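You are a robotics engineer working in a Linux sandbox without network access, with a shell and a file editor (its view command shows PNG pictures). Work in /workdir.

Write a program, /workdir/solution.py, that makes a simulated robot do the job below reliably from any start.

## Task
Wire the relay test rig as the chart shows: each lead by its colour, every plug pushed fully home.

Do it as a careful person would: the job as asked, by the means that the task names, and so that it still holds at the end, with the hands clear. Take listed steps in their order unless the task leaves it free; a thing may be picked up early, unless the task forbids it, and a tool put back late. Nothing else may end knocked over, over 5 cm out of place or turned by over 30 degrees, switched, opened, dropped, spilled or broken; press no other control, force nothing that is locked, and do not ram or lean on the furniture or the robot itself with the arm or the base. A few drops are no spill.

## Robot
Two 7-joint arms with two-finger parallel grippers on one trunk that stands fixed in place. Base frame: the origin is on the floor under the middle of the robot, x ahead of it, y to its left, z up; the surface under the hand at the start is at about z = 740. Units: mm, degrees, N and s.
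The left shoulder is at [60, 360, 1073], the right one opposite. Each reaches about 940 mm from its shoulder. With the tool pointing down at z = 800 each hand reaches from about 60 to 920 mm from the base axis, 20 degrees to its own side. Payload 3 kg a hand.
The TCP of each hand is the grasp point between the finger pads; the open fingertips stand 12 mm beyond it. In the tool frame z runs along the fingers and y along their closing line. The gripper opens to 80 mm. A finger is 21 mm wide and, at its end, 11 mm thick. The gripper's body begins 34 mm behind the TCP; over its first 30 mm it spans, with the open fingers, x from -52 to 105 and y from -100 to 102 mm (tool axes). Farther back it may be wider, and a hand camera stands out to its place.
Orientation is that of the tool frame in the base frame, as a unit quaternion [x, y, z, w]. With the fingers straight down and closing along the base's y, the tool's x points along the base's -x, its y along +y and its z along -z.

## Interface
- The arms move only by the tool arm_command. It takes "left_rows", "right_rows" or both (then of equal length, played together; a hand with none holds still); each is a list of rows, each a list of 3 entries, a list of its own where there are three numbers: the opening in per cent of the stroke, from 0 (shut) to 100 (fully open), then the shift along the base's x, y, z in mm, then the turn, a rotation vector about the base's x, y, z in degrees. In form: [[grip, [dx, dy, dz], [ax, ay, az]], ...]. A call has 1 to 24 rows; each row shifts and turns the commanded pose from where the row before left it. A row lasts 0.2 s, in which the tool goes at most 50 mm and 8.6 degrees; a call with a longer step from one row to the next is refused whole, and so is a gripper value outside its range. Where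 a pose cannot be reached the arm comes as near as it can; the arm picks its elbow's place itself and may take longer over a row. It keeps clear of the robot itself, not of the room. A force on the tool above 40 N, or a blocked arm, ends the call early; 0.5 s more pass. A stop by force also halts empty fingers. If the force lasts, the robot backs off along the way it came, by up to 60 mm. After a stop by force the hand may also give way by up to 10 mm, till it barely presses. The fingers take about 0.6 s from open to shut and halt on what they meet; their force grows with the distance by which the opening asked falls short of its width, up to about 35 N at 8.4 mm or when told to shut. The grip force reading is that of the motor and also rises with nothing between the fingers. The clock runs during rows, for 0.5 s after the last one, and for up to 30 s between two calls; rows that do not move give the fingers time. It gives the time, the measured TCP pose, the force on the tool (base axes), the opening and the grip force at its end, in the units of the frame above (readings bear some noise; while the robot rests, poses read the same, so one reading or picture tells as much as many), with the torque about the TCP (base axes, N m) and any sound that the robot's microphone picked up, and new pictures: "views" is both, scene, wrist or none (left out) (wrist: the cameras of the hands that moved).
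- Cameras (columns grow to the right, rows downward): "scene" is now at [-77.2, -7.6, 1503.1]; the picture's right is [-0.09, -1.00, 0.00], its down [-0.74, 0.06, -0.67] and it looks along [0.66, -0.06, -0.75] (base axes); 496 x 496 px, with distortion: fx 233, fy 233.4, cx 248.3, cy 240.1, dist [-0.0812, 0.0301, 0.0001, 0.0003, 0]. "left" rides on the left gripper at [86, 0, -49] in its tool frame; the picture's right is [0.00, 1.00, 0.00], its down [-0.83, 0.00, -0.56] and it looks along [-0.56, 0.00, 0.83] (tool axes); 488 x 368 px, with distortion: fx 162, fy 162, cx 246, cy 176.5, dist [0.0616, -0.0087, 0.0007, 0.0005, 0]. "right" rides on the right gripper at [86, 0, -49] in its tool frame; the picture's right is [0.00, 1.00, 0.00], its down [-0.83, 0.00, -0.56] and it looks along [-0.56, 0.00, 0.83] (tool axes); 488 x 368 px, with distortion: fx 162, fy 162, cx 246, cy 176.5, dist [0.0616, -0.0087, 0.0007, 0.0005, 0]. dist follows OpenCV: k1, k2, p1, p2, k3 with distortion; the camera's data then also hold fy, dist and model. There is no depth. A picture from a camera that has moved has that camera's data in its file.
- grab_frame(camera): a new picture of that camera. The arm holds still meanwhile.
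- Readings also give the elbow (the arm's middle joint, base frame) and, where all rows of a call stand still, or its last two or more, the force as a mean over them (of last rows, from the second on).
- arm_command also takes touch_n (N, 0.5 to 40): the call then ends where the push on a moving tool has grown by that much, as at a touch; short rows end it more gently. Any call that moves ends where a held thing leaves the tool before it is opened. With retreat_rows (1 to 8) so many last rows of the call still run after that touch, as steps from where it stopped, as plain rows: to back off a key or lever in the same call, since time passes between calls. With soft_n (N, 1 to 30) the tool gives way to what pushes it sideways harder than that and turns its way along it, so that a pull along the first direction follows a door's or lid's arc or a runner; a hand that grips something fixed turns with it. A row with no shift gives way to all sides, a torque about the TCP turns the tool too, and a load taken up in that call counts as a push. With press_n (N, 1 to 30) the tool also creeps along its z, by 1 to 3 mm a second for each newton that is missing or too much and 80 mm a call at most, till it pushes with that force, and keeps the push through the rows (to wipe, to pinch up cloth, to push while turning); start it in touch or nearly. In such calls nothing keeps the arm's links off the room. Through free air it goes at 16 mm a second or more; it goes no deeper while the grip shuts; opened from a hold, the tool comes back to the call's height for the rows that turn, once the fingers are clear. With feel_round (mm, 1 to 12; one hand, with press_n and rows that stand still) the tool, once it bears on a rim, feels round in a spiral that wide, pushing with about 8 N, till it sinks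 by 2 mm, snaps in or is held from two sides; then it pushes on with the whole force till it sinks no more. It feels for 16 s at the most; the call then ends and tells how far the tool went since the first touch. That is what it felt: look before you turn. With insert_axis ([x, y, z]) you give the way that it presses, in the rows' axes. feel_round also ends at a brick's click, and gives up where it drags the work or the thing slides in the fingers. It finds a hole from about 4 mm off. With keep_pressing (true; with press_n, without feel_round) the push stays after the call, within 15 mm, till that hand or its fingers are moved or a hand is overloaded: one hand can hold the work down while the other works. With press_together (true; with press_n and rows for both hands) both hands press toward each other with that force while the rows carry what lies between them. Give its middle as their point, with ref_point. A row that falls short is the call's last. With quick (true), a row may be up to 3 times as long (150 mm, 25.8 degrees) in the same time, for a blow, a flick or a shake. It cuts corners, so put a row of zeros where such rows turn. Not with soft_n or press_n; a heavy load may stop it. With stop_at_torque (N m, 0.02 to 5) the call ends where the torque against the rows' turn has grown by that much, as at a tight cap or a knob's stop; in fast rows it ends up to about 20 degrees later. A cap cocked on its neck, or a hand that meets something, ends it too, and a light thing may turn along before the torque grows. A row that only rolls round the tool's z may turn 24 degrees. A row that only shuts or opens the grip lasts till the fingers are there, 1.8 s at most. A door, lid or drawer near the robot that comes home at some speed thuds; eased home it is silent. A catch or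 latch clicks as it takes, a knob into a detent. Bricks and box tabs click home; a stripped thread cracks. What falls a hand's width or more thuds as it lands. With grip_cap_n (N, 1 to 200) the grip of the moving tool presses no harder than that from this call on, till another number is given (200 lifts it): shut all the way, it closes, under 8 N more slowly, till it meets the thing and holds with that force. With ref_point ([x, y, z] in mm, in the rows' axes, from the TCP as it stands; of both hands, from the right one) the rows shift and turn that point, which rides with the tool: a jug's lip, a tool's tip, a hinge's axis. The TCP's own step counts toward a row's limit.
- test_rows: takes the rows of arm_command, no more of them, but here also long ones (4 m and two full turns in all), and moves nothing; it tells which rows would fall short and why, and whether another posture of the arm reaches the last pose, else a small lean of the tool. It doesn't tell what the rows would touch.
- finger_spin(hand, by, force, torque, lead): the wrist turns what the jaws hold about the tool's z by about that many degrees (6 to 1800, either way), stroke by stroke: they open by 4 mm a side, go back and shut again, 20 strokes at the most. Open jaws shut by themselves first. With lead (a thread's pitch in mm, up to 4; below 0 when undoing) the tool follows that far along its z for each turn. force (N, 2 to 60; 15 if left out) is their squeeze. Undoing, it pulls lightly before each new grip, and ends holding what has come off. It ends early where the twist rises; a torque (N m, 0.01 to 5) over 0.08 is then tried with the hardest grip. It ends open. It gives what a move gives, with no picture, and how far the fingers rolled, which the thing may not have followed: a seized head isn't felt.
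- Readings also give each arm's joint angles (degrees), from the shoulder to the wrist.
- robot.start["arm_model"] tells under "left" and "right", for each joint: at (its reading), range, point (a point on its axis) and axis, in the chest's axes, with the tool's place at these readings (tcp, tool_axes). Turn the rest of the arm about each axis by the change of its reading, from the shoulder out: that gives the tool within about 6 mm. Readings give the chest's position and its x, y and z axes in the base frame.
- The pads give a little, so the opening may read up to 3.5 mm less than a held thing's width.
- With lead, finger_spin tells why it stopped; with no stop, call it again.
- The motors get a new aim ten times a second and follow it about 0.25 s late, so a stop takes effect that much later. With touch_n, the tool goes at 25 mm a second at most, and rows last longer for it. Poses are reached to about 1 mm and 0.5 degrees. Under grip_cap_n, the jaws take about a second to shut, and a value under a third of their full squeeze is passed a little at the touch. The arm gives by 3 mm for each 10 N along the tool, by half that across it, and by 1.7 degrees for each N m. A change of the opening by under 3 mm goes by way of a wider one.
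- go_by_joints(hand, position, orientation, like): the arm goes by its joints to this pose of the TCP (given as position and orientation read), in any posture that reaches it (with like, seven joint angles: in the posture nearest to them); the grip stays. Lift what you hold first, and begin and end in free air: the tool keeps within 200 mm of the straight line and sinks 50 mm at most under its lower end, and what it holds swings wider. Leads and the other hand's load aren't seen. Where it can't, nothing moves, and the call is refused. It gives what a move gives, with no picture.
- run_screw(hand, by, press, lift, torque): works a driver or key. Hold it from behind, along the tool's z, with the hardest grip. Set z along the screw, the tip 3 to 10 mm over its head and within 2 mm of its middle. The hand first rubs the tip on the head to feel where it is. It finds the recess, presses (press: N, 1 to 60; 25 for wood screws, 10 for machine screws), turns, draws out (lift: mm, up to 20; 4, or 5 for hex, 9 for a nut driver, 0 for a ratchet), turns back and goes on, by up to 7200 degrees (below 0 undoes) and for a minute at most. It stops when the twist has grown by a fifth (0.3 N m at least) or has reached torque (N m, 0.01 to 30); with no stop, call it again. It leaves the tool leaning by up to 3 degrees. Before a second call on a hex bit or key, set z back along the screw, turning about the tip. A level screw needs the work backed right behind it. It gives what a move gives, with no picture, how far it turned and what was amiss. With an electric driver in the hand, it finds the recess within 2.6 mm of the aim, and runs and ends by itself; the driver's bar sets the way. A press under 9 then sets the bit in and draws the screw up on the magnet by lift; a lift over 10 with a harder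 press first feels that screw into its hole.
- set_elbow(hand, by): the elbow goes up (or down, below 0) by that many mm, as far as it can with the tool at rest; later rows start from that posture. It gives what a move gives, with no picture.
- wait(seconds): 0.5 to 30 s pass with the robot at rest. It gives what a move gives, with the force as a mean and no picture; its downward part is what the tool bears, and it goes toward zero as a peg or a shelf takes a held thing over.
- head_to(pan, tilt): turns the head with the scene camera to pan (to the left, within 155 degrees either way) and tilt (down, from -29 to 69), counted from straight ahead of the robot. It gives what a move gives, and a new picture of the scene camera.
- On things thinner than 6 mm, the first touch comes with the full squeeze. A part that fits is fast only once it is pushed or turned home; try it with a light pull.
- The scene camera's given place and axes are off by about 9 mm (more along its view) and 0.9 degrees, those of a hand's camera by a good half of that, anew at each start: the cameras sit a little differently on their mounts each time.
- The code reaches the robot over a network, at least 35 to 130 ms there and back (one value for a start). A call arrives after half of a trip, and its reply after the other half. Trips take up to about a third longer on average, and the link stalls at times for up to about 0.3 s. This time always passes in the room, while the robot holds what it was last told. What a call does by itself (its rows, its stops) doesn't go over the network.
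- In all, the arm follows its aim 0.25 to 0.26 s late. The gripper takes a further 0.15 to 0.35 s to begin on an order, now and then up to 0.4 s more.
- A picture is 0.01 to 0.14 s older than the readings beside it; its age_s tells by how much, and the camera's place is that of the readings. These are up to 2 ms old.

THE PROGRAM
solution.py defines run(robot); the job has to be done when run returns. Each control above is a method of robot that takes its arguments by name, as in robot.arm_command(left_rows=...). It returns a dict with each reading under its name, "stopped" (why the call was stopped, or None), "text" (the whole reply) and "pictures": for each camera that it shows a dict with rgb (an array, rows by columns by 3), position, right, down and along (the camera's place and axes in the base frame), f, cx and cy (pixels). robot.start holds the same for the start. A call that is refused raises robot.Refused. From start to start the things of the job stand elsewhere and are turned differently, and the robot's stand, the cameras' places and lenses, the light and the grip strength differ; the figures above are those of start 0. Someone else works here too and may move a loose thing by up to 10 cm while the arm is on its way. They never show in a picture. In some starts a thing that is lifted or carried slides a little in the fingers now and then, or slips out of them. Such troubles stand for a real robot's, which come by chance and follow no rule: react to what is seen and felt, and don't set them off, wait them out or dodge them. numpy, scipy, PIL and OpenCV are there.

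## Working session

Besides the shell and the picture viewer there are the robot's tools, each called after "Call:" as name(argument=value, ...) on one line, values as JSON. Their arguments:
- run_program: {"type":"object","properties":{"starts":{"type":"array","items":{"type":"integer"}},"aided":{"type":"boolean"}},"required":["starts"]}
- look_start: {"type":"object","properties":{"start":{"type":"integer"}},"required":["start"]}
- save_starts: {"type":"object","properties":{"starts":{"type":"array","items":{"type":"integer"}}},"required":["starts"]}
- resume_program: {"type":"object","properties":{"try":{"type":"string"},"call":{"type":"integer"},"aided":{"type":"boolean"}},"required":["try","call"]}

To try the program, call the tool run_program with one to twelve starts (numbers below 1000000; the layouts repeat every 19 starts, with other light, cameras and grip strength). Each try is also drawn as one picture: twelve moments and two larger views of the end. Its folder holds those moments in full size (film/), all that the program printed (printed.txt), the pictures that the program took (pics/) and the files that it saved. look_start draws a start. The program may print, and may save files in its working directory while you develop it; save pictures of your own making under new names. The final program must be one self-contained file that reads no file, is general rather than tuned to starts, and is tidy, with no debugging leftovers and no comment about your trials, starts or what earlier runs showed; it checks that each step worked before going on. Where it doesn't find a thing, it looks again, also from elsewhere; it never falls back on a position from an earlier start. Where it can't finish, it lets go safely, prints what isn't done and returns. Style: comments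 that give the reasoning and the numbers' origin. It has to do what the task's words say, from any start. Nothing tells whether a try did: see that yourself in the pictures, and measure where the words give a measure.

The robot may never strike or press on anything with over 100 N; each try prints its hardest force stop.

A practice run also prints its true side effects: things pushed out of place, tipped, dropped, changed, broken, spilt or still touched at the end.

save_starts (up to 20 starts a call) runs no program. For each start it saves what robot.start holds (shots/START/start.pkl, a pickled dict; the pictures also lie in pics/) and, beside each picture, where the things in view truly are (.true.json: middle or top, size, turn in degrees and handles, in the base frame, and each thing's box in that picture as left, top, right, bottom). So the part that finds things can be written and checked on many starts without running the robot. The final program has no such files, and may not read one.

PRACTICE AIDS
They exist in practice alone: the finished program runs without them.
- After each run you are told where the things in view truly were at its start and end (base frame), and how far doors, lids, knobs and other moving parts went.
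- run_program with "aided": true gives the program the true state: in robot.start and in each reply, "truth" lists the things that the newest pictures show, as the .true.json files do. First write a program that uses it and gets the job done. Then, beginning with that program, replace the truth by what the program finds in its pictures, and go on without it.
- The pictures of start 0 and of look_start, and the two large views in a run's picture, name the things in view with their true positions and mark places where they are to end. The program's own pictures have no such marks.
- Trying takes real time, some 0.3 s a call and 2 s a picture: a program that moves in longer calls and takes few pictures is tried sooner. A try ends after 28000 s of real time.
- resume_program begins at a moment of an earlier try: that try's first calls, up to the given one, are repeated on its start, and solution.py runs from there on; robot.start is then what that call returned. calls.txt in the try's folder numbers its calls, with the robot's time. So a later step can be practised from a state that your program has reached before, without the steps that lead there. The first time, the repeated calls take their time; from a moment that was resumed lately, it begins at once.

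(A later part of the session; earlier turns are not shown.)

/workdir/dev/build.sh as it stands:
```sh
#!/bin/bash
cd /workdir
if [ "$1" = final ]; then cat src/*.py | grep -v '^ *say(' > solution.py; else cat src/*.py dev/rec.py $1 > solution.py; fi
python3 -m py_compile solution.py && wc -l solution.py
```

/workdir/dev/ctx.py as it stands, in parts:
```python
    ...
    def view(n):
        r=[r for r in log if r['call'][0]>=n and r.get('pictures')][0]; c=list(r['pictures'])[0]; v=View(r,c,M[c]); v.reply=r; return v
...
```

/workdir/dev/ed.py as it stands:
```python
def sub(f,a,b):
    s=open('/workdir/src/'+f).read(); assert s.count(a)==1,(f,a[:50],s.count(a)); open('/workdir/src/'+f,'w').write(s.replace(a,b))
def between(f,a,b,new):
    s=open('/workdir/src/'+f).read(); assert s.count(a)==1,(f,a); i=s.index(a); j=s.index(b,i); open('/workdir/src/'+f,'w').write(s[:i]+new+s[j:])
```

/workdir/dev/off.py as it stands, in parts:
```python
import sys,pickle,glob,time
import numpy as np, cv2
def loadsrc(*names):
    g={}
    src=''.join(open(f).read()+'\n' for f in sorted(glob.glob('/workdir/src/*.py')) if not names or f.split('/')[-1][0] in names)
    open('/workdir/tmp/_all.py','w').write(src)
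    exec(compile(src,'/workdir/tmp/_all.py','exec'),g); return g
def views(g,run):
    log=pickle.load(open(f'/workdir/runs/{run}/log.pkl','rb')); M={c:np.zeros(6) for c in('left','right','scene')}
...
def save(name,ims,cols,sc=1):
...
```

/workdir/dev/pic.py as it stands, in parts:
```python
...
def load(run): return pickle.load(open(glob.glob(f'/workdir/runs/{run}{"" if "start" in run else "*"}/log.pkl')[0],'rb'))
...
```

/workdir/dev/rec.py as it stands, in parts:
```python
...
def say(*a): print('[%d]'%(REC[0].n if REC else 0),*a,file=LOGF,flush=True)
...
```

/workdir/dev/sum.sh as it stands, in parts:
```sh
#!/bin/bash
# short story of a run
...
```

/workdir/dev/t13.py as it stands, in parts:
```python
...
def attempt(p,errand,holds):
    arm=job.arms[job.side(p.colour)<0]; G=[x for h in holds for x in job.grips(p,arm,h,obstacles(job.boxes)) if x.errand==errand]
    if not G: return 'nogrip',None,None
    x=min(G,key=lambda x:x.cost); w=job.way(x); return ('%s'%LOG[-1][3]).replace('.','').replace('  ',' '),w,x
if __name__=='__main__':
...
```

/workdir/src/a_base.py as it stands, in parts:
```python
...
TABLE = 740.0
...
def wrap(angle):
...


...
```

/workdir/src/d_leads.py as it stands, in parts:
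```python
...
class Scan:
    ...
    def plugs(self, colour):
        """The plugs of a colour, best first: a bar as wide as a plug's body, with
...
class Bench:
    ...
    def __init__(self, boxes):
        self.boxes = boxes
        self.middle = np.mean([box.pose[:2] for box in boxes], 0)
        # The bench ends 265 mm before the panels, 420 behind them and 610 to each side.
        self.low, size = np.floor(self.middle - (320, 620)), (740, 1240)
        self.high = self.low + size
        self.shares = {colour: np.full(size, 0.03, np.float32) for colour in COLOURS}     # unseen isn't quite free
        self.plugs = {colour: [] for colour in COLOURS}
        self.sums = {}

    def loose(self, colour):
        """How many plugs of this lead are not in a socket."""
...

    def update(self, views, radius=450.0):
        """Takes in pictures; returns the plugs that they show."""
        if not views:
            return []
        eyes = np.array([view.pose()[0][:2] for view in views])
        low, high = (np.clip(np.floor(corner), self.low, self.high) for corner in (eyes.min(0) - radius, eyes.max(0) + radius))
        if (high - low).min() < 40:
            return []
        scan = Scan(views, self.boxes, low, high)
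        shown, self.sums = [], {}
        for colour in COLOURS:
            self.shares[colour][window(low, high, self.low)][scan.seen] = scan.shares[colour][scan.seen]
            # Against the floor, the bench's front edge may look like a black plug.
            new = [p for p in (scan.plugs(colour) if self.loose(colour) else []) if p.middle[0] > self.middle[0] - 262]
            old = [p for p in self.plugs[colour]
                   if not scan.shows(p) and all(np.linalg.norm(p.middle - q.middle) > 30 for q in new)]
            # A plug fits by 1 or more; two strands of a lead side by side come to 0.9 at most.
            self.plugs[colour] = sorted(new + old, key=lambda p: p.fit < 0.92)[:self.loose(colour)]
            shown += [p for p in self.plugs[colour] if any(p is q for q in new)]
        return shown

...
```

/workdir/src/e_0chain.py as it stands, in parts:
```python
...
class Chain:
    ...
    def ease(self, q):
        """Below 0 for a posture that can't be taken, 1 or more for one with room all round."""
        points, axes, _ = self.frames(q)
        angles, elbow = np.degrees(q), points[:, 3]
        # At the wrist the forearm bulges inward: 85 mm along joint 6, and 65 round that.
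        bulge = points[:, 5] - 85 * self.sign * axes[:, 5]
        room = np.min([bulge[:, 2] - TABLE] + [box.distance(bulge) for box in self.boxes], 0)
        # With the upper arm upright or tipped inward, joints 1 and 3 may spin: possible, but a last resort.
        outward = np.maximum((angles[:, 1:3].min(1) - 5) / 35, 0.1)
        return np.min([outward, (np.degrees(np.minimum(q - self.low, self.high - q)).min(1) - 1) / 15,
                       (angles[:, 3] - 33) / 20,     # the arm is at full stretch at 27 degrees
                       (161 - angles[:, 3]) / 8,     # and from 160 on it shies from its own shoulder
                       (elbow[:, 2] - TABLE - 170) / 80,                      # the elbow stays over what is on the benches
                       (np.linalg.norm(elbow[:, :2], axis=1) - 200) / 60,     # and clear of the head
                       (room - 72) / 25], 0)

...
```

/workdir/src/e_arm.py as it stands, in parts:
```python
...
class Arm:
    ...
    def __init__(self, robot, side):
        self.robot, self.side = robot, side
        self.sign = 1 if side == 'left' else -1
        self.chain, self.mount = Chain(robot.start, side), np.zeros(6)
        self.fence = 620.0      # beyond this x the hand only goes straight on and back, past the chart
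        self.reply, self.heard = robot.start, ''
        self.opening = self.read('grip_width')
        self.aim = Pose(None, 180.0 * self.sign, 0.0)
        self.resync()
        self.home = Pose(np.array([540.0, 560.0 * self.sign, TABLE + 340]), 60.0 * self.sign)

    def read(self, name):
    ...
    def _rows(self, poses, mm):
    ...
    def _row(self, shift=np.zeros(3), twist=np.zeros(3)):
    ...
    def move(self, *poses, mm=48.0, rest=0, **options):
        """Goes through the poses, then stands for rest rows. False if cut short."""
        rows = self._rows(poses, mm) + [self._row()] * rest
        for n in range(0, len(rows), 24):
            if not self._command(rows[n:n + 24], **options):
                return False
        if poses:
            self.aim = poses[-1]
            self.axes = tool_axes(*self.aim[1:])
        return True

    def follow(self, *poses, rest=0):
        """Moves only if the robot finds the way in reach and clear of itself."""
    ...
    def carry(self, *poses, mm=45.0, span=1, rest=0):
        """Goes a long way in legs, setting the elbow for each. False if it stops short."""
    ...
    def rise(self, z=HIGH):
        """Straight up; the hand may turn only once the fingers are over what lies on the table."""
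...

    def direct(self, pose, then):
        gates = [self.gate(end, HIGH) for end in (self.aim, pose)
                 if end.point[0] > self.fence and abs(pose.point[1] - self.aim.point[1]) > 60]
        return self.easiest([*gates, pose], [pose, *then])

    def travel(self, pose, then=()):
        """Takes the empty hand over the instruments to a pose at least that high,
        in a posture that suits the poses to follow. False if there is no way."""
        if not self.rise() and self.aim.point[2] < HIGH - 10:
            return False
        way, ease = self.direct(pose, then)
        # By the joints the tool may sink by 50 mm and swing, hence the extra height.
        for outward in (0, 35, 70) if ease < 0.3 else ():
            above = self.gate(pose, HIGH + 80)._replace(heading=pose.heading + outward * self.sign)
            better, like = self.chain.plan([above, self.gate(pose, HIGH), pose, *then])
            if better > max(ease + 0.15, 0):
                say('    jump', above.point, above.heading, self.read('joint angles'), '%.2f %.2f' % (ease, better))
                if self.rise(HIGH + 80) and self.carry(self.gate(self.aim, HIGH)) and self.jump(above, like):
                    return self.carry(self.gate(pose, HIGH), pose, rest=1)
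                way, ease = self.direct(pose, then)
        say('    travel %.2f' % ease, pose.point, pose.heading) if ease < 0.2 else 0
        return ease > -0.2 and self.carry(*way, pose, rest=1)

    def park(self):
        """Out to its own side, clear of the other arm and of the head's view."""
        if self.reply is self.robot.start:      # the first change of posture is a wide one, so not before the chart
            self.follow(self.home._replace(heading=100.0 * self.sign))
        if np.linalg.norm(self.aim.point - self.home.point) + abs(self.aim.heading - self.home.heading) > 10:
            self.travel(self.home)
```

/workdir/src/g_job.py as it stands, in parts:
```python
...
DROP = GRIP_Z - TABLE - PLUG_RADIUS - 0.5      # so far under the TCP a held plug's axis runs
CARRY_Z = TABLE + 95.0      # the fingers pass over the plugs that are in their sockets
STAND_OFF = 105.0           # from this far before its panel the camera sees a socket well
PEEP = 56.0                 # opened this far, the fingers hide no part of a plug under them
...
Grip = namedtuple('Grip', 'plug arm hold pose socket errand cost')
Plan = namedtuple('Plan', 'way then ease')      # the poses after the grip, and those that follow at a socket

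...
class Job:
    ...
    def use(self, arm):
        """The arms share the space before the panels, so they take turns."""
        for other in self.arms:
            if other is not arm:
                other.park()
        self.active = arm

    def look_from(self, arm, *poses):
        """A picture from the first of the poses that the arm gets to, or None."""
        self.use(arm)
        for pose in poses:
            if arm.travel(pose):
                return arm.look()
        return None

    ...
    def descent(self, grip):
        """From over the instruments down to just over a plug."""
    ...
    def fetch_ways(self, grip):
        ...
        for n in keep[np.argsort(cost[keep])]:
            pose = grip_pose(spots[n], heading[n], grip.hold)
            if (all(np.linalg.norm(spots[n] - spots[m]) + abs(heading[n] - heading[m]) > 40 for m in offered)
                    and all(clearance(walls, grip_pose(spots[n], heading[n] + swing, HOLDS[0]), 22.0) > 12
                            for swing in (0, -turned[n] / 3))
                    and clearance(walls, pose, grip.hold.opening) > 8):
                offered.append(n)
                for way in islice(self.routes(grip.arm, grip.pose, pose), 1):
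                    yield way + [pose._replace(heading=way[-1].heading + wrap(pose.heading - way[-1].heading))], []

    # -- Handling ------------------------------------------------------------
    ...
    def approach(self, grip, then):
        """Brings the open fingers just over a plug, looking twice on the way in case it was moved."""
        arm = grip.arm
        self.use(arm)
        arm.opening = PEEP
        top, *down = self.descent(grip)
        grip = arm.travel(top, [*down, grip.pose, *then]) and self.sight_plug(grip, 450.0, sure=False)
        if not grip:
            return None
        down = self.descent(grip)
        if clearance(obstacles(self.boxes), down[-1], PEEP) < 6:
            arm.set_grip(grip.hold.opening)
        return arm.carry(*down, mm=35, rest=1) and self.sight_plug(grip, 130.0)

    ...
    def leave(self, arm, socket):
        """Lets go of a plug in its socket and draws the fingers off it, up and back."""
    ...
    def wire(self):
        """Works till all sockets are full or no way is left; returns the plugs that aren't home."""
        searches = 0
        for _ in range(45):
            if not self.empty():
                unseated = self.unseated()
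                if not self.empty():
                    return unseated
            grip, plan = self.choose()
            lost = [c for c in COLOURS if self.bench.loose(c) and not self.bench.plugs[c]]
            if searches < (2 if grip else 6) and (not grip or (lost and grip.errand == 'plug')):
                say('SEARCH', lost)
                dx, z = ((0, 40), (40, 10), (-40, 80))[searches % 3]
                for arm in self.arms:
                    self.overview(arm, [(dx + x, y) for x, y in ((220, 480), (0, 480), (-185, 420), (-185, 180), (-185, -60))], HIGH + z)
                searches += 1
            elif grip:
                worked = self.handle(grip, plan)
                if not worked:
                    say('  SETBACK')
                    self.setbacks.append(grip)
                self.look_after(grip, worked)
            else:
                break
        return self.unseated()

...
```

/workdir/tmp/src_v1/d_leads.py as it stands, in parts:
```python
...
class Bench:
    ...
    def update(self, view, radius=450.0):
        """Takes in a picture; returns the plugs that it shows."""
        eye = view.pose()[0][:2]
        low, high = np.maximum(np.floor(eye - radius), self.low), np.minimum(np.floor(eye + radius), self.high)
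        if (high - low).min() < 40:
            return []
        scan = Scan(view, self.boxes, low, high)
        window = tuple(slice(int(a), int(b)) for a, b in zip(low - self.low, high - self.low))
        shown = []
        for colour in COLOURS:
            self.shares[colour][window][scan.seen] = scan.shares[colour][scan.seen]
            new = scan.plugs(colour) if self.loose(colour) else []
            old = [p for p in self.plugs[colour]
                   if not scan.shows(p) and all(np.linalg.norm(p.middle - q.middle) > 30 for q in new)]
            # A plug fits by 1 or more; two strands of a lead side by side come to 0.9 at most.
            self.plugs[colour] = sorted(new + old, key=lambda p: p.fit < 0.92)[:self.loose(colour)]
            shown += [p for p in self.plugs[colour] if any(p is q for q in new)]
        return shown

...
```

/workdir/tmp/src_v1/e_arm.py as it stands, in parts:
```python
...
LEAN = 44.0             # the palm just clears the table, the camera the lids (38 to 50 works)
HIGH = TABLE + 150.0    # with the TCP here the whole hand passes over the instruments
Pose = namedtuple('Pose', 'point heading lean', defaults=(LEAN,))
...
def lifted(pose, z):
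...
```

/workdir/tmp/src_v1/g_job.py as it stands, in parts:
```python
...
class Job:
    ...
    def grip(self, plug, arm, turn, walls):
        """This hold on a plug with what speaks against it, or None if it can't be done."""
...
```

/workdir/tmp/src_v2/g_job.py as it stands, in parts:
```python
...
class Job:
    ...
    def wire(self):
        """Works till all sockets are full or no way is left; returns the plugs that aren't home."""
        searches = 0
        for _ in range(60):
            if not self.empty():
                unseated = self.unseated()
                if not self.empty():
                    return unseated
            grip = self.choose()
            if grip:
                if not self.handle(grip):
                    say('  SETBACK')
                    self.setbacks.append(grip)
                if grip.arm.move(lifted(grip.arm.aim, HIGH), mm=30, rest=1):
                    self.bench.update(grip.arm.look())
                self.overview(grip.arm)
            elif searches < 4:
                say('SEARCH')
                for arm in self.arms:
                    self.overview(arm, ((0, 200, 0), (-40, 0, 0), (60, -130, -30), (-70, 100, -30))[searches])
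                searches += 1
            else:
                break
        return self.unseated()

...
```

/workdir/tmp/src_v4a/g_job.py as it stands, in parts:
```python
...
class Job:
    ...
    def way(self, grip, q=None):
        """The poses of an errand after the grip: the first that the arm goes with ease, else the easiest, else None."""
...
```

```bash
cd /workdir/dev; cat > p1.py <<'EOF'
from ed import *
G='g_job.py'; A='e_arm.py'; C='e_0chain.py'
sub('d_leads.py','''            # Against the floor, the bench's front edge may look like a black plug.
            new = [p for p in (scan.plugs(colour) if self.loose(colour) else []) if p.middle[0] > self.middle[0] - 262]
''','''            new = scan.plugs(colour) if self.loose(colour) else []
            if colour == 'black':      # against the floor, the bench's front edge may look like a black plug
                new = [p for p in new if p.middle[0] > self.middle[0] - 262]
''')
sub('d_leads.py','The bench ends 265 mm before the panels,','The bench ends about 280 mm before the panels,')
sub(C,'''        # With the upper arm upright''','''        # The robot keeps the wrist 220 mm and the flange 185 mm from its other shoulder.
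        apart = (np.linalg.norm(points[:, 5:7] - self.points[0] * (1, -1, 1), axis=2) - (220, 185)).min(1)
        # With the upper arm upright''')
sub(C,'''                       (room - 72) / 25], 0)''','''                       (room - 72) / 25, (apart - 15) / 40], 0)''')
sub(A,'''        self.home = Pose(np.array([540.0, 560.0 * self.sign, TABLE + 340]), 60.0 * self.sign)
''','''        self.trail = []         # the poses since the hand was last over the instruments
        self.home = Pose(np.array([460.0, 710.0 * self.sign, TABLE + 340]), 80.0 * self.sign)
''')
sub(A,'''        rows = self._rows(poses, mm) + [self._row()] * rest
''','''        rows = self._rows(poses, mm) + [self._row()] * rest
        for pose in [self.aim, *poses[:-1]]:
            self.trail = (self.trail if pose.point[2] < HIGH - 1 else []) + [pose]
''')
sub(A,'''        if not self.rise() and self.aim.point[2] < HIGH - 10:
            return False
''','''        if not self.rise() and self.aim.point[2] < HIGH - 10 and not self.retrace():
            return False
''')
sub(A,'''    def direct(self, pose, then):''','''    def retrace(self):
        """For a hand that can't rise where it is: back the way it came, but over the plugs."""
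        for pose in self.trail[::-1]:
            if np.linalg.norm(pose.point[:2] - self.aim.point[:2]) > 40 or pose.point[2] > HIGH - 1:
                say('    retrace', pose.point)
                if self.carry(lifted(self.aim, CARRY_Z), lifted(pose, np.clip(pose.point[2], CARRY_Z, HIGH))) and self.rise():
                    return True
        return False

    def direct(self, pose, then):''')
sub(G,'''CARRY_Z = TABLE + 95.0      # the fingers pass over the plugs that are in their sockets
''','')
sub(C,'''HIGH = TABLE + 150.0 ''','''CARRY_Z = TABLE + 95.0      # the fingers pass over the plugs that are in their sockets
HIGH = TABLE + 150.0 ''')
between(A,'''    def park(self):''','''            self.travel(self.home)''','''    def park(self):
        """Out to its own side, clear of the other arm and of the head's view. False if it can't get there."""
        if self.reply is self.robot.start:      # the first change of posture is a wide one, so not before the chart
            self.follow(self.home._replace(heading=100.0 * self.sign))
        if np.linalg.norm(self.aim.point - self.home.point) + abs(self.aim.heading - self.home.heading) > 10:
''')
sub(A,'''            self.travel(self.home)''','''            self.travel(self.home)
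        return self.aim.point[1] * self.sign > 450 and self.aim.point[2] > HIGH - 10''')
sub(G,'''        """The arms share the space before the panels, so they take turns."""
        for other in self.arms:
            if other is not arm:
                other.park()
        self.active = arm
''','''        """The arms share the space before the panels, so they take turns. False if the other can't leave."""
        self.active = arm
        return all(other is arm or other.park() for other in self.arms)
''')
sub(G,'''        self.use(arm)
        for pose in poses:
''','''        for pose in poses if self.use(arm) else ():
''')
sub(G,'''        self.use(arm)
        arm.opening = PEEP
''','''        arm.opening = PEEP
''')
sub(G,"grip = arm.travel(top, [*down","grip = self.use(arm) and arm.travel(top, [*down")
sub(G,'''                    yield way + [pose._replace(heading=way[-1].heading + wrap(pose.heading - way[-1].heading))], []
''','''                    end = pose._replace(heading=way[-1].heading + wrap(pose.heading - way[-1].heading))
                    yield way + [end], self.descent(grip._replace(pose=end))[::-1]
''')
sub(G,"# the poses after the grip, and those that follow at a socket","# the poses after the grip, and those that follow at the goal")
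sub(G,'for _ in range(45):','for _ in range(60):')
EOF
python3 p1.py; rm p1.py; cd ..; dev/build.sh; cd dev; sed -i 's/job.way(x)/job.plan(x)/' t13.py; time python3 t13b.py 9 16 8 3 2>&1 | tail -9
```

```text
1737 solution.py
init 11.645864963531494
9 [527. -32.] stow l9x350h35 -!! l8x350h35 r1x350h-35 l6x350h35
   | bla l8 l9: r10 r7 l3 | yel r6 -!!: l9 l8 l6 | gre l6 l6: r10 r10 r5 | red l6 l6: r10 r10 -!! 14s
16 [531. -26.] stow l8x350h35 X!! l8x350h35 r2x350h-35 l6x350h10
   | bla l5 l8: r10 r10 l4 | yel r6 r6: l10 l8 l6 | gre l6 l6: r10 r9 l4 | red l6 l6: r10 r9 l6 12s
8 [ 537. -114.] stow l7x350h35 -!! l7x350h10 r2x340h-35 l3x350h35
   | bla l7 l7: r10 l6 l6 | yel r5 -!!: -!! r0 X!! | gre l5 l6: r10 r7 l5 | red l8 l7: r10 l6 l9 15s
3 [720. -26.] stow l3x200h35 r5x190h-35 l5x200h35 r6x200h-10 l3x200h10
   | bla l3 l7: l8 l9 l10 | yel r4 r7: r8 r8 r10 | gre l4 l7: l8 l8 l10 | blu r3 r7: r8 r8 r9 | red l3 l7: l8 l9 l10 12s
real	1m5.288s
user	1m4.634s
sys	0m0.547s
```

Call:
run_program(starts=[142,200,201,202,206,207,208,217], aided=true)

```text
start 142: the program ran to its end; ended at 1541 s after 957 calls; force stops 0; side effects: none; picture: runs/032_start142/film.png
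truly, at the start (base frame, mm): red test lead middle [284.0, -67.0, 742.0]; red banana plug middle [289.0, 170.0, 746.0], turned -156.0 degrees; red banana plug middle [278.0, -304.0, 746.0], turned 32.0 degrees; blue test lead middle [337.0, -68.0, 742.0]; blue banana plug middle [356.0, 168.0, 746.0], turned -17.0 degrees; blue banana plug middle [319.0, -304.0, 746.0], turned 28.0 degrees; green test lead middle [444.0, -104.0, 742.0]; green banana plug middle [447.0, 133.0, 746.0], turned -106.0 degrees; green banana plug middle [436.0, -341.0, 746.0], turned 121.0 degrees; yellow test lead middle [404.0, 71.0, 742.0]; yellow banana plug middle [382.0, 307.0, 746.0], turned -148.0 degrees; yellow banana plug middle [425.0, -165.0, 746.0], turned 135.0 degrees; black test lead middle [467.0, 23.0, 742.0]; black banana plug middle [461.0, 260.0, 746.0], turned -19.0 degrees; black banana plug middle [474.0, -214.0, 746.0], turned 25.0 degrees; bench supply middle [614.0, 204.0, 802.0], turned -87.0 degrees
truly, at the end (base frame, mm): red test lead middle [386.0, 77.0, 765.0]; red banana plug middle [514.0, 154.0, 792.0], turned 92.0 degrees; red banana plug middle [506.0, 25.0, 792.0], turned 95.0 degrees; blue test lead middle [406.0, -189.0, 762.0]; blue banana plug middle [536.0, -259.0, 792.0], turned -103.0 degrees; green test lead middle [388.0, 144.0, 763.0]; green banana plug middle [503.0, 65.0, 792.0], turned 95.0 degrees; green banana plug middle [509.0, 243.0, 792.0], turned -97.0 degrees; yellow test lead middle [403.0, -185.0, 770.0]; yellow banana plug middle [516.0, -95.0, 792.0], turned 94.0 degrees; black test lead middle [396.0, 75.0, 763.0]; black banana plug middle [511.0, 198.0, 792.0], turned 93.0 degrees; yellow scrap tray middle [447.0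, 940.0, 754.0], turned -90.0 degrees; burnt probe block middle [767.0, 720.0, 758.0], turned -78.0 degrees
The rig is wired as the chart shows.

start 200: the program ran to its end; ended at 1447 s after 915 calls; force stops 0; side effects: none; picture: runs/032_start200/film.png
truly, at the start (base frame, mm): red test lead middle [325.0, 125.0, 742.0]; red banana plug middle [323.0, 362.0, 746.0], turned -154.0 degrees; red banana plug middle [328.0, -112.0, 746.0], turned 34.0 degrees; blue test lead middle [388.0, 14.0, 742.0]; blue banana plug middle [379.0, 251.0, 746.0], turned -11.0 degrees; blue banana plug middle [400.0, -223.0, 746.0], turned 35.0 degrees; green test lead middle [479.0, -62.0, 743.0]; green banana plug middle [430.0, 169.0, 746.0], turned -169.0 degrees; green banana plug middle [549.0, -286.0, 746.0], turned -147.0 degrees; yellow test lead middle [517.0, -13.0, 742.0]; yellow banana plug middle [562.0, 219.0, 746.0], turned 72.0 degrees; yellow banana plug middle [486.0, -248.0, 746.0], turned 29.0 degrees; black test lead middle [549.0, 122.0, 742.0]; black banana plug middle [559.0, 358.0, 746.0], turned -30.0 degrees; black banana plug middle [527.0, -113.0, 746.0], turned -16.0 degrees; milliohm meter middle [665.0, -166.0, 802.0], turned -96.0 degrees
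truly, at the end (base frame, mm): red test lead middle [471.0, 200.0, 764.0]; red banana plug middle [601.0, 139.0, 792.0], turned 90.0 degrees; red banana plug middle [586.0, 274.0, 792.0], turned 92.0 degrees; blue test lead middle [458.0, -79.0, 764.0]; blue banana plug middle [563.0, -158.0, 792.0], turned 84.0 degrees; blue banana plug middle [601.0, -20.0, 792.0], turned 91.0 degrees; green test lead middle [473.0, 255.0, 765.0]; green banana plug middle [585.0, 364.0, 792.0], turned 91.0 degrees; green banana plug middle [601.0, 179.0, 792.0], turned -108.0 degrees; yellow test lead middle [466.0, -74.0, 762.0]; yellow banana plug middle [601.0, 20.0, 792.0], turned 90.0 degrees; yellow banana plug middle [559.0, -203.0, 792.0], turned -96.0 degrees; black test lead middle [479.0, 207.0, 763.0]; black banana plug middle [586.0, 319.0, 792.0], turned 96.0 degrees; black banana plug middle [601.0, 100.0, 792.0], turned -106.0 degrees; adapter plate middle [412.0, -910.0, 752.0], turned -86.0 degrees
The rig is wired as the chart shows.

start 201: the program ran to its end; ended at 2140 s after 1210 calls; force stops 1, the hardest at 40 N; side effects: none; picture: runs/032_start201/film.png
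truly, at the start (base frame, mm): red test lead middle [285.0, -3.0, 742.0]; red banana plug middle [293.0, 234.0, 746.0], turned -157.0 degrees; red banana plug middle [277.0, -240.0, 746.0], turned 31.0 degrees; blue test lead middle [326.0, -8.0, 742.0]; blue banana plug middle [328.0, 229.0, 746.0], turned -13.0 degrees; blue banana plug middle [327.0, -245.0, 746.0], turned 33.0 degrees; green test lead middle [355.0, -102.0, 742.0]; green banana plug middle [375.0, 134.0, 746.0], turned -154.0 degrees; green banana plug middle [333.0, -338.0, 746.0], turned 138.0 degrees; yellow test lead middle [414.0, 37.0, 742.0]; yellow banana plug middle [380.0, 271.0, 746.0], turned -145.0 degrees; yellow banana plug middle [448.0, -198.0, 746.0], turned 138.0 degrees; black test lead middle [466.0, -80.0, 742.0]; black banana plug middle [455.0, 157.0, 746.0], turned -18.0 degrees; black banana plug middle [479.0, -317.0, 746.0], turned 16.0 degrees; milliohm meter middle [639.0, -260.0, 802.0], turned -97.0 degrees
truly, at the end (base frame, mm): red test lead middle [394.0, 107.0, 763.0]; red banana plug middle [506.0, 37.0, 792.0], turned -90.0 degrees; red banana plug middle [528.0, 175.0, 792.0], turned 99.0 degrees; blue test lead middle [403.0, -178.0, 763.0]; blue banana plug middle [508.0, -123.0, 792.0], turned 91.0 degrees; blue banana plug middle [536.0, -247.0, 792.0], turned -97.0 degrees; green test lead middle [394.0, 154.0, 762.0]; green banana plug middle [506.0, 77.0, 792.0], turned 103.0 degrees; green banana plug middle [517.0, 264.0, 792.0], turned 97.0 degrees; yellow test lead middle [401.0, -184.0, 765.0]; yellow banana plug middle [531.0, -292.0, 792.0], turned -99.0 degrees; yellow banana plug middle [509.0, -83.0, 792.0], turned 92.0 degrees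; black test lead middle [399.0, 103.0, 768.0]; black banana plug middle [523.0, 220.0, 792.0], turned 85.0 degrees; black banana plug middle [508.0, -3.0, 792.0], turned -96.0 degrees; yellow scrap tray middle [447.0, 940.0, 754.0], turned -90.0 degrees
The rig is wired as the chart shows.

start 202: the program ran to its end; ended at 1399 s after 826 calls; force stops 0; side effects: none; picture: runs/032_start202/film.png
truly, at the start (base frame, mm): red test lead middle [351.0, 63.0, 742.0]; red banana plug middle [339.0, 300.0, 746.0], turned -152.0 degrees; red banana plug middle [363.0, -173.0, 746.0], turned 36.0 degrees; blue test lead middle [389.0, 69.0, 742.0]; blue banana plug middle [385.0, 305.0, 746.0], turned -12.0 degrees; blue banana plug middle [395.0, -169.0, 746.0], turned 34.0 degrees; green test lead middle [436.0, -7.0, 742.0]; green banana plug middle [425.0, 230.0, 746.0], turned -146.0 degrees; green banana plug middle [446.0, -244.0, 746.0], turned 146.0 degrees; yellow test lead middle [521.0, 105.0, 743.0]; yellow banana plug middle [482.0, 337.0, 746.0], turned 0.0 degrees; yellow banana plug middle [538.0, -129.0, 746.0], turned -3.0 degrees; black test lead middle [519.0, -13.0, 742.0]; black banana plug middle [519.0, 224.0, 746.0], turned -6.0 degrees; black banana plug middle [538.0, -250.0, 746.0], turned 21.0 degrees; milliohm meter middle [683.0, -225.0, 802.0], turned -95.0 degrees
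truly, at the end (base frame, mm): red test lead middle [437.0, 152.0, 765.0]; red banana plug middle [553.0, 83.0, 792.0], turned -89.0 degrees; red banana plug middle [570.0, 211.0, 792.0], turned 95.0 degrees; blue test lead middle [445.0, -147.0, 766.0]; green test lead middle [437.0, 200.0, 762.0]; green banana plug middle [561.0, 301.0, 792.0], turned 90.0 degrees; green banana plug middle [553.0, 123.0, 792.0], turned 91.0 degrees; yellow test lead middle [449.0, -161.0, 766.0]; yellow banana plug middle [555.0, -37.0, 792.0], turned 91.0 degrees; yellow banana plug middle [576.0, -264.0, 792.0], turned -94.0 degrees; black test lead middle [441.0, 146.0, 764.0]; black banana plug middle [553.0, 43.0, 792.0], turned -93.0 degrees; black banana plug middle [566.0, 256.0, 792.0], turned 98.0 degrees; adapter plate middle [412.0, -960.0, 752.0], turned -86.0 degrees; yellow scrap tray middle [497.0, 990.0, 754.0], turned -90.0 degrees
The rig is wired as the chart shows.

start 206: the program ran to its end; ended at 1449 s after 891 calls; force stops 0; side effects: none; picture: runs/032_start206/film.png
truly, at the start (base frame, mm): red test lead middle [285.0, -118.0, 742.0]; red banana plug middle [296.0, 119.0, 746.0], turned -157.0 degrees; red banana plug middle [274.0, -355.0, 746.0], turned 31.0 degrees; blue test lead middle [328.0, 35.0, 742.0]; blue banana plug middle [322.0, 272.0, 746.0], turned -11.0 degrees; blue banana plug middle [336.0, -202.0, 746.0], turned 35.0 degrees; green test lead middle [402.0, -95.0, 742.0]; green banana plug middle [392.0, 142.0, 746.0], turned -146.0 degrees; green banana plug middle [411.0, -332.0, 746.0], turned 145.0 degrees; yellow test lead middle [434.0, 32.0, 742.0]; yellow banana plug middle [429.0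, 268.0, 746.0], turned -152.0 degrees; yellow banana plug middle [440.0, -206.0, 746.0], turned 131.0 degrees; black test lead middle [462.0, -92.0, 742.0]; black banana plug middle [474.0, 145.0, 746.0], turned -23.0 degrees; black banana plug middle [452.0, -329.0, 746.0], turned 11.0 degrees; bench supply middle [642.0, 220.0, 802.0], turned -82.0 degrees
truly, at the end (base frame, mm): red test lead middle [402.0, 96.0, 762.0]; red banana plug middle [500.0, 33.0, 792.0], turned 99.0 degrees; red banana plug middle [545.0, 161.0, 792.0], turned 98.0 degrees; blue test lead middle [396.0, -182.0, 764.0]; green test lead middle [397.0, 147.0, 762.0]; green banana plug middle [495.0, 73.0, 792.0], turned -30.0 degrees; green banana plug middle [535.0, 251.0, 792.0], turned 97.0 degrees; yellow test lead middle [397.0, -195.0, 762.0]; black test lead middle [407.0, 92.0, 765.0]; black banana plug middle [541.0, 206.0, 792.0], turned 99.0 degrees; black banana plug middle [503.0, -7.0, 792.0], turned 96.0 degrees; yellow scrap tray middle [447.0, 940.0, 754.0], turned -90.0 degrees; burnt probe block middle [767.0, 720.0, 758.0], turned -78.0 degrees
The rig is wired as the chart shows.

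start 207: the program ran to its end; ended at 1424 s after 922 calls; force stops 0; side effects: none; picture: runs/032_start207/film.png
truly, at the start (base frame, mm): red test lead middle [327.0, -231.0, 742.0]; red banana plug middle [293.0, 3.0, 746.0], turned 173.0 degrees; red banana plug middle [362.0, -465.0, 746.0], turned -8.0 degrees; blue test lead middle [339.0, -6.0, 742.0]; blue banana plug middle [338.0, 230.0, 746.0], turned -19.0 degrees; blue banana plug middle [369.0, -240.0, 746.0], turned 106.0 degrees; green test lead middle [440.0, -34.0, 744.0]; green banana plug middle [495.0, 196.0, 746.0], turned -3.0 degrees; green banana plug middle [398.0, -265.0, 746.0], turned -154.0 degrees; yellow test lead middle [400.0, -49.0, 742.0]; yellow banana plug middle [374.0, 183.0, 746.0], turned 142.0 degrees; yellow banana plug middle [465.0, -274.0, 746.0], turned 83.0 degrees; black test lead middle [458.0, -129.0, 742.0]; black banana plug middle [408.0, 102.0, 746.0], turned 37.0 degrees; black banana plug middle [510.0, -360.0, 746.0], turned 5.0 degrees; bench supply middle [654.0, 100.0, 802.0], turned -90.0 degrees
truly, at the end (base frame, mm): red test lead middle [410.0, 8.0, 761.0]; red banana plug middle [512.0, -56.0, 792.0], turned 92.0 degrees; red banana plug middle [551.0, 55.0, 792.0], turned 90.0 degrees; blue test lead middle [406.0, -298.0, 760.0]; blue banana plug middle [512.0, -216.0, 792.0], turned 90.0 degrees; blue banana plug middle [535.0, -350.0, 792.0], turned -90.0 degrees; green test lead middle [412.0, 67.0, 764.0]; green banana plug middle [512.0, -16.0, 792.0], turned 91.0 degrees; green banana plug middle [551.0, 145.0, 792.0], turned 95.0 degrees; yellow test lead middle [406.0, -286.0, 766.0]; yellow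 banana plug middle [513.0, -176.0, 792.0], turned 91.0 degrees; black test lead middle [416.0, 6.0, 765.0]; black banana plug middle [551.0, 100.0, 792.0], turned 91.0 degrees; black banana plug middle [512.0, -96.0, 792.0], turned 92.0 degrees; yellow scrap tray middle [447.0, 840.0, 754.0], turned -90.0 degrees
The rig is wired as the chart shows.

start 208: the program ran to its end; ended at 1698 s after 1039 calls; force stops 0; side effects: none; picture: runs/032_start208/film.png
truly, at the start (base frame, mm): red test lead middle [366.0, 44.0, 742.0]; red banana plug middle [364.0, 281.0, 746.0], turned -155.0 degrees; red banana plug middle [367.0, -193.0, 746.0], turned 37.0 degrees; blue test lead middle [466.0, 168.0, 742.0]; blue banana plug middle [470.0, 405.0, 746.0], turned -13.0 degrees; blue banana plug middle [464.0, -69.0, 746.0], turned 15.0 degrees; green test lead middle [417.0, -52.0, 742.0]; green banana plug middle [459.0, 182.0, 746.0], turned -162.0 degrees; green banana plug middle [374.0, -284.0, 746.0], turned 138.0 degrees; yellow test lead middle [518.0, 157.0, 745.0]; yellow banana plug middle [550.0, 391.0, 746.0], turned -28.0 degrees; yellow banana plug middle [459.0, -71.0, 759.0], turned 9.0 degrees; black test lead middle [502.0, 49.0, 742.0]; black banana plug middle [486.0, 286.0, 746.0], turned -26.0 degrees; black banana plug middle [519.0, -187.0, 746.0], turned 25.0 degrees; bench supply middle [673.0, 256.0, 802.0], turned -93.0 degrees
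truly, at the end (base frame, mm): red test lead middle [437.0, 148.0, 763.0]; red banana plug middle [553.0, 83.0, 792.0], turned -142.0 degrees; red banana plug middle [567.0, 217.0, 792.0], turned 87.0 degrees; blue test lead middle [445.0, -116.0, 763.0]; blue banana plug middle [548.0, -77.0, 792.0], turned 92.0 degrees; blue banana plug middle [577.0, -206.0, 792.0], turned -117.0 degrees; green test lead middle [445.0, 216.0, 767.0]; green banana plug middle [554.0, 123.0, 792.0], turned 88.0 degrees; green banana plug middle [571.0, 308.0, 792.0], turned 71.0 degrees; yellow test lead middle [436.0, -121.0, 764.0]; yellow banana plug middle [557.0, -246.0, 792.0], turned -116.0 degrees; yellow banana plug middle [549.0, -37.0, 792.0], turned 88.0 degrees; black test lead middle [445.0, 156.0, 763.0]; black banana plug middle [552.0, 43.0, 792.0], turned -97.0 degrees; black banana plug middle [570.0, 262.0, 792.0], turned -120.0 degrees; adapter plate middle [412.0, -960.0, 752.0], turned -86.0 degrees
The rig is wired as the chart shows.

start 217: the program ran to its end; ended at 2688 s after 1826 calls; force stops 0; side effects: none; picture: runs/032_start217/film.png
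truly, at the start (base frame, mm): red test lead middle [299.0, -111.0, 742.0]; red banana plug middle [282.0, 126.0, 746.0], turned -151.0 degrees; red banana plug middle [316.0, -347.0, 746.0], turned 38.0 degrees; blue test lead middle [337.0, -151.0, 742.0]; blue banana plug middle [326.0, 86.0, 746.0], turned -10.0 degrees; blue banana plug middle [350.0, -388.0, 746.0], turned 36.0 degrees; green test lead middle [387.0, -231.0, 742.0]; green banana plug middle [381.0, 6.0, 746.0], turned -147.0 degrees; green banana plug middle [392.0, -468.0, 746.0], turned 145.0 degrees; yellow test lead middle [438.0, -25.0, 742.0]; yellow banana plug middle [460.0, 211.0, 746.0], turned -159.0 degrees; yellow banana plug middle [414.0, -261.0, 746.0], turned 124.0 degrees; black test lead middle [489.0, -229.0, 742.0]; black banana plug middle [492.0, 7.0, 746.0], turned -21.0 degrees; black banana plug middle [489.0, -467.0, 746.0], turned 13.0 degrees; milliohm meter middle [619.0, -362.0, 802.0], turned -97.0 degrees
truly, at the end (base frame, mm): red test lead middle [413.0, 6.0, 766.0]; red banana plug middle [525.0, 77.0, 792.0], turned 86.0 degrees; red banana plug middle [548.0, -55.0, 792.0], turned -94.0 degrees; blue test lead middle [405.0, -266.0, 761.0]; blue banana plug middle [535.0, -214.0, 792.0], turned 95.0 degrees; blue banana plug middle [517.0, -350.0, 792.0], turned -97.0 degrees; green test lead middle [423.0, 72.0, 763.0]; green banana plug middle [552.0, -15.0, 792.0], turned 86.0 degrees; green banana plug middle [530.0, 166.0, 792.0], turned 153.0 degrees; yellow test lead middle [432.0, -257.0, 768.0]; yellow banana plug middle [539.0, -175.0, 792.0], turned 85.0 degrees; yellow banana plug middle [511.0, -394.0, 792.0], turned -98.0 degrees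; black test lead middle [421.0, 16.0, 771.0]; black banana plug middle [546.0, -95.0, 792.0], turned 85.0 degrees; black banana plug middle [527.0, 121.0, 792.0], turned -93.0 degrees; yellow scrap tray middle [447.0, 840.0, 754.0], turned -90.0 degrees
The rig is wired as the chart shows.
```

```bash
cd /workdir; for s in 217 201; do echo == $s; dev/sum.sh runs/032_start$s 100; done; echo; grep -B6 -A3 'passed its limit' runs/030_start111/q.txt runs/032_start201/q.txt -h | sed -E 's/array//g; s/ +/ /g; s/(\.[0-9])[0-9]+/\1/g' | cut -c1-150
```

```text
== 217

[76] stow green [382 -4] 91 L 0 44 jig 0
[130] stow yellow [ 415 -250] -96 R 0 44 jig 4
[177] stow blue [326 77] 93 R 0 44 jig 5
[238] stow red [282 117] 94 L 0 44 jig 1
[300] fetch black [492 -1] 89 L 70 44 jig 2 SB
[331] fetch black [ 489 -458] -90 R 180 44 jig 2
[378] stow black [ 328 -376] -61 L 0 44 jig 2
[429] plug blue [ 890 -623] -32 R 0 44 jig 5 IN True 
[511] fetch blue [ 404 -542] -84 R 0 44 meter 1
[542] plug blue [ 385 -554] -101 R 0 44 meter 1 IN True 
[620] plug yellow [ 447 -569] 171 R 0 44 jig 4 IN True 
[684] fetch yellow [ 421 -498] -41 R 180 44 meter 2
[712] fetch yellow [ 464 -539] -48 R 180 44 meter 2
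[742] plug yellow [ 426 -540] -60 R 0 44 meter 2 !E !E heard thud SB
[834] plug green [901 430] 28 L 0 50 jig 0 IN True 
[895] plug green [394 322] 82 L 0 44 supply 0 IN True 
[941] stow red [476 304] 167 L 0 0 jig 1 SB
[971] fetch yellow [ 457 -403] -1 R -70 50 meter 2 SB
[1012] fetch red [474 307] 163 L 180 0 jig 1 SB
[1044] fetch yellow [ 457 -403] -2 R -70 50 meter 2
[1083] fetch yellow [ 419 -468] -17 R 0 0 meter 2
[1114] fetch yellow [ 417 -505] -26 R 0 0 meter 2
[1145] fetch yellow [ 460 -539] -45 R 0 44 meter 2
[1190] fetch yellow [ 482 -542] -27 R 0 0 meter 2
[1223] fetch yellow [ 460 -517] -25 R -110 44 meter 2
[1260] fetch yellow [ 481 -538] -22 R 180 44 meter 2
[1289] fetch yellow [ 460 -536] -31 R 0 0 meter 2
[1320] plug yellow [ 391 -531] -47 R 0 44 meter 2 IN True 
[1393] fetch red [476 304] 167 L -110 44 jig 1
[1452] stow red [372 357] 132 L 0 44 jig 1
[1491] stow red [474 339] 155 L 0 0 jig 1
[1534] plug red [468 326] -150 L 0 50 jig 1 IN True 
[1584] plug red [389 241] 32 R 0 44 supply 2 IN True 
[1622] plug black [352 319] -149 L 0 44 jig 2 IN True 
[1674] fetch black [414 221] 76 R 70 44 supply 1
[1709] plug black [378 206] 75 L 0 44 supply 1 IN True 
== 201

[49] stow red [293 226] 88 L 0 44 jig 1
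[101] stow green [ 333 -328] -96 L 0 44 jig 0
[157] stow blue [ 326 -236] -90 R 0 44 jig 5
[212] stow yellow [381 263] 98 R 0 0 jig 4
[266] fetch black [ 479 -306] -87 L -70 44 jig 2
[304] stow black [ 376 -300] -87 L 0 0 jig 2
[351] plug green [448 425] -178 L 0 44 jig 0 IN True 
[400] plug green [402 370] 50 R 0 44 supply 0 IN True 
[439] plug red [891 527] 30 L 0 44 jig 1 IN True 
[502] plug red [391 395] 77 L 0 50 supply 2 SB
[531] fetch red [394 394] 76 L -110 44 supply 2
[560] plug red [316 377] 72 R 0 50 supply 2 IN True 
[599] plug black [903 454] 10 L 0 44 jig 2 IN True 
[655] plug black [385 348] 75 R 0 44 supply 1 SB
[685] fetch black [385 347] 74 R 0 0 supply 1
[715] plug black [358 343] 68 R 0 44 supply 1 IN True 
[752] fetch blue [ 447 -483] 177 R -110 44 jig 5 SB
[781] stow blue [ 447 -483] 177 R 0 0 jig 5
[826] plug blue [ 909 -484] -8 R 0 44 jig 5 IN True 
[887] plug blue [ 408 -416] -50 L 0 50 meter 1 IN True 
[929] plug yellow [ 454 -454] 174 R 0 44 jig 4 IN True 
[983] SEARCH []
[1021] fetch yellow [ 439 -377] -65 R 0 0 meter 2 !  5 (right hand): the force on the tool passed its limit at 40 N  SB
[1043] fetch yellow [ 440 -377] -65 R -110 44 meter 2
[1097] plug yellow [ 340 -403] -73 L 0 44 meter 2 IN True 

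[200] carried True [ -42.8 81.4 51.4 62.8 -113. 38.5 -100.8] 12.4
[219] hidden {}
[219] ranked [('yel', 260, 'r', 0, 0, 's', 0.6, 10.6), ('yel', 260, 'r', 70, 44, 'f', 1.5, 11.5), ('yel', 260, 'r', 110, 44, 'f', 1.5, 11.5), ('bla', 
[219] way stow yellow right [9.1] (([ 880.6, -526. , 770.7]), -35, 44.0)
[219] 380 GRIP stow yellow [428.4 259.9 746. ] 91 right 0 0 jig 4
[222] sighted [(([428.6, 257.6, 746. ]), 91, 1.2)] 1.0
[225] ! arm_command stopped in row 5 (right hand): the force on the tool passed its limit at 40 N (the readings are from after the []
[225] SETBACK
[243] hidden {}
[243] ranked [('bla', -318, 'l', -70, 44, 'f', 1.6, 11.6), ('bla', -318, 'l', -110, 44, 'f', 1.6, 11.6), ('bla', -318, 'l', -70, 50, 'f', 1.8, 11.8), 
--
[1021] way fetch yellow right [-10. -10. -10. -10. -10. -10. -10. -10. -10. -10.] None
[1021] way fetch yellow right [-10. -10. -10. -10. -10. -10. -10. -10. -10. -10.] None
[1021] way fetch yellow right [-10. -10. -10. -10. -10. -10. -10. -10. -10. -10.] None
[1021] way fetch yellow right [9.2] (([ 429.2, -413.4, 755.7]), -75.0, 0.0)
[1021] 1872 GRIP fetch yellow [ 439.4 -377.3 746. ] -65 right 0 0 meter 2
[1025] sighted [(([ 438.4, -376.2, 746. ]), -65, 1.1)] 2.1
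[1028] ! arm_command stopped in row 5 (right hand): the force on the tool passed its limit at 40 N (the readings are from after the []
[1028] SETBACK
[1043] hidden {}
[1043] ranked [('yel', -378, 'r', -110, 44, 'f', 1.8, 1.8), ('yel', -378, 'r', 180, 44, 'f', 1.8, 1.8), ('yel', -378, 'r', -110, 50, 'f', 1.9, 1.9), (
```

```bash
cd /workdir/dev; cat pic.py; python3 pic.py 032_start201 1.4 2 1025 1020 2>&1 | tail -3; python3 - <<'EOF'
import pickle,numpy as np
np.set_printoptions(precision=1,suppress=True,linewidth=200)
L=pickle.load(open('/workdir/runs/032_start201/log.pkl','rb'))
for r in L:
    n=r['call'][0]
    if 1023<=n<=1029:
        print(n,r['call'][1],r['right_position'],r['right_orientation'],r['right_force'],r['right_torque'],r['right_joint angles'])
        if n==1028: print(r['call'][2],r['text'][:700])
EOF
grep -E 'resight meter' -A1 ../runs/032_start201/q.txt | tail -2
```

```text
# pic.py run scale cols [crop] n1 n2 ... : pictures at (or first after) my call numbers
import sys,pickle,glob,numpy as np,cv2
from off import save
def load(run): return pickle.load(open(glob.glob(f'/workdir/runs/{run}{"" if "start" in run else "*"}/log.pkl')[0],'rb'))
if __name__=='__main__':
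    log=load(sys.argv[1]); sc=float(sys.argv[2]); cols=int(sys.argv[3]); a=sys.argv[4:]; crop=a[0]=='crop'; a=a[crop:]; ims=[]
    for n in a:
        r=[r for r in log if r['call'][0]>=int(n) and r.get('pictures')][0]
        for c,p in r['pictures'].items():
            im=np.array(p['rgb']); im=im[140:340,150:340] if crop else im; im=np.ascontiguousarray(im)
            cv2.putText(im,'%d %s'%(r['call'][0],c[0]),(3,12),0,0.45,(255,0,0),1); ims.append(im)
    save('a.png',ims,cols,sc)
1024 arm_command [444.4, -375.1, 888.0] [0.844, -0.536, 0.004, 0.002] [-0.2, 0.0, 0.7] [0.02, 0.0, 0.03] [-101.5, 82.6, 93.4, 151.7, -84.0, 85.2, -65.0]
1025 arm_command [444.4, -375.0, 888.0] [0.844, -0.536, 0.004, 0.002] [-0.4, -0.5, -0.2] [0.01, -0.03, 0.0] [-101.5, 82.6, 93.4, 151.7, -84.0, 85.2, -65.0]
1026 arm_command [444.4, -375.0, 888.0] [0.844, -0.536, 0.004, 0.002] [-0.3, 0.0, -0.2] [-0.01, -0.01, 0.01] [-101.5, 82.6, 93.4, 151.7, -84.0, 85.2, -65.0]
1028 arm_command [443.6, -374.1, 804.4] [0.842, -0.54, 0.004, 0.002] [-4.3, -2.3, 2.6] [0.3, -0.52, -0.11] [-98.2, 79.5, 78.8, 150.5, -95.0, 75.6, -62.6]
{'right_rows': [[27.5, [-0.9206006220147174, 1.1236236616040856, 0.0], [0.0, 0.0, -0.3975567271972196]], [27.5, [0.0, 0.0, -32.76666666666665], [0.0, 0.0, 0.0]], [27.5, [0.0, 0.0, -32.76666666666665], [0.0, 0.0, 0.0]], [27.5, [0.0, 0.0, -32.76666666666665], [0.0, 0.0, 0.0]], [27.5, [0.0, 0.0, 0.0], [0.0, 0.0, 0.0]]]} time: 1909.4
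left_position: [464.1, 708.7, 1081.0]
left_orientation: [0.71, 0.595, 0.288, -0.243]
left_force: [1.1, -0.3, -0.4]
left_torque: [0.01, 0.0, 0.01]
left_grip_width: 19.7
left_finger_force: 0.1
left_joint angles: [-119.6, 79.7, 112.1, 139.0, -110.9, 103.4, -85.2]
left_elbow: [-21.9, 662.1, 1156.3]
right_position: [443.6, -374.1, 804.4]
right_orientation: [0.842, -0.54, 0.004, 0.002]
right_force: [-4.3, -2.3, 2.6]
right_torque: [0.3, -0.52, -0.11]
right_grip_width: 21.8
right_finger_force: 0.0
right_joint angles: [-98.2, 79.5, 78.8, 150.5, -95.0, 75.6, -62.6]
right_elbow: [95.7, -682.2, 1114.0]
right joints allow a turn about the tool's z of: [180.0, -140.0]
chest position: [-0.0, -
[1120]   resight meter 2 [ 544.3 -248.4   -7. ]
[1120]           [ 544.3 -248.1   -7. ]
```

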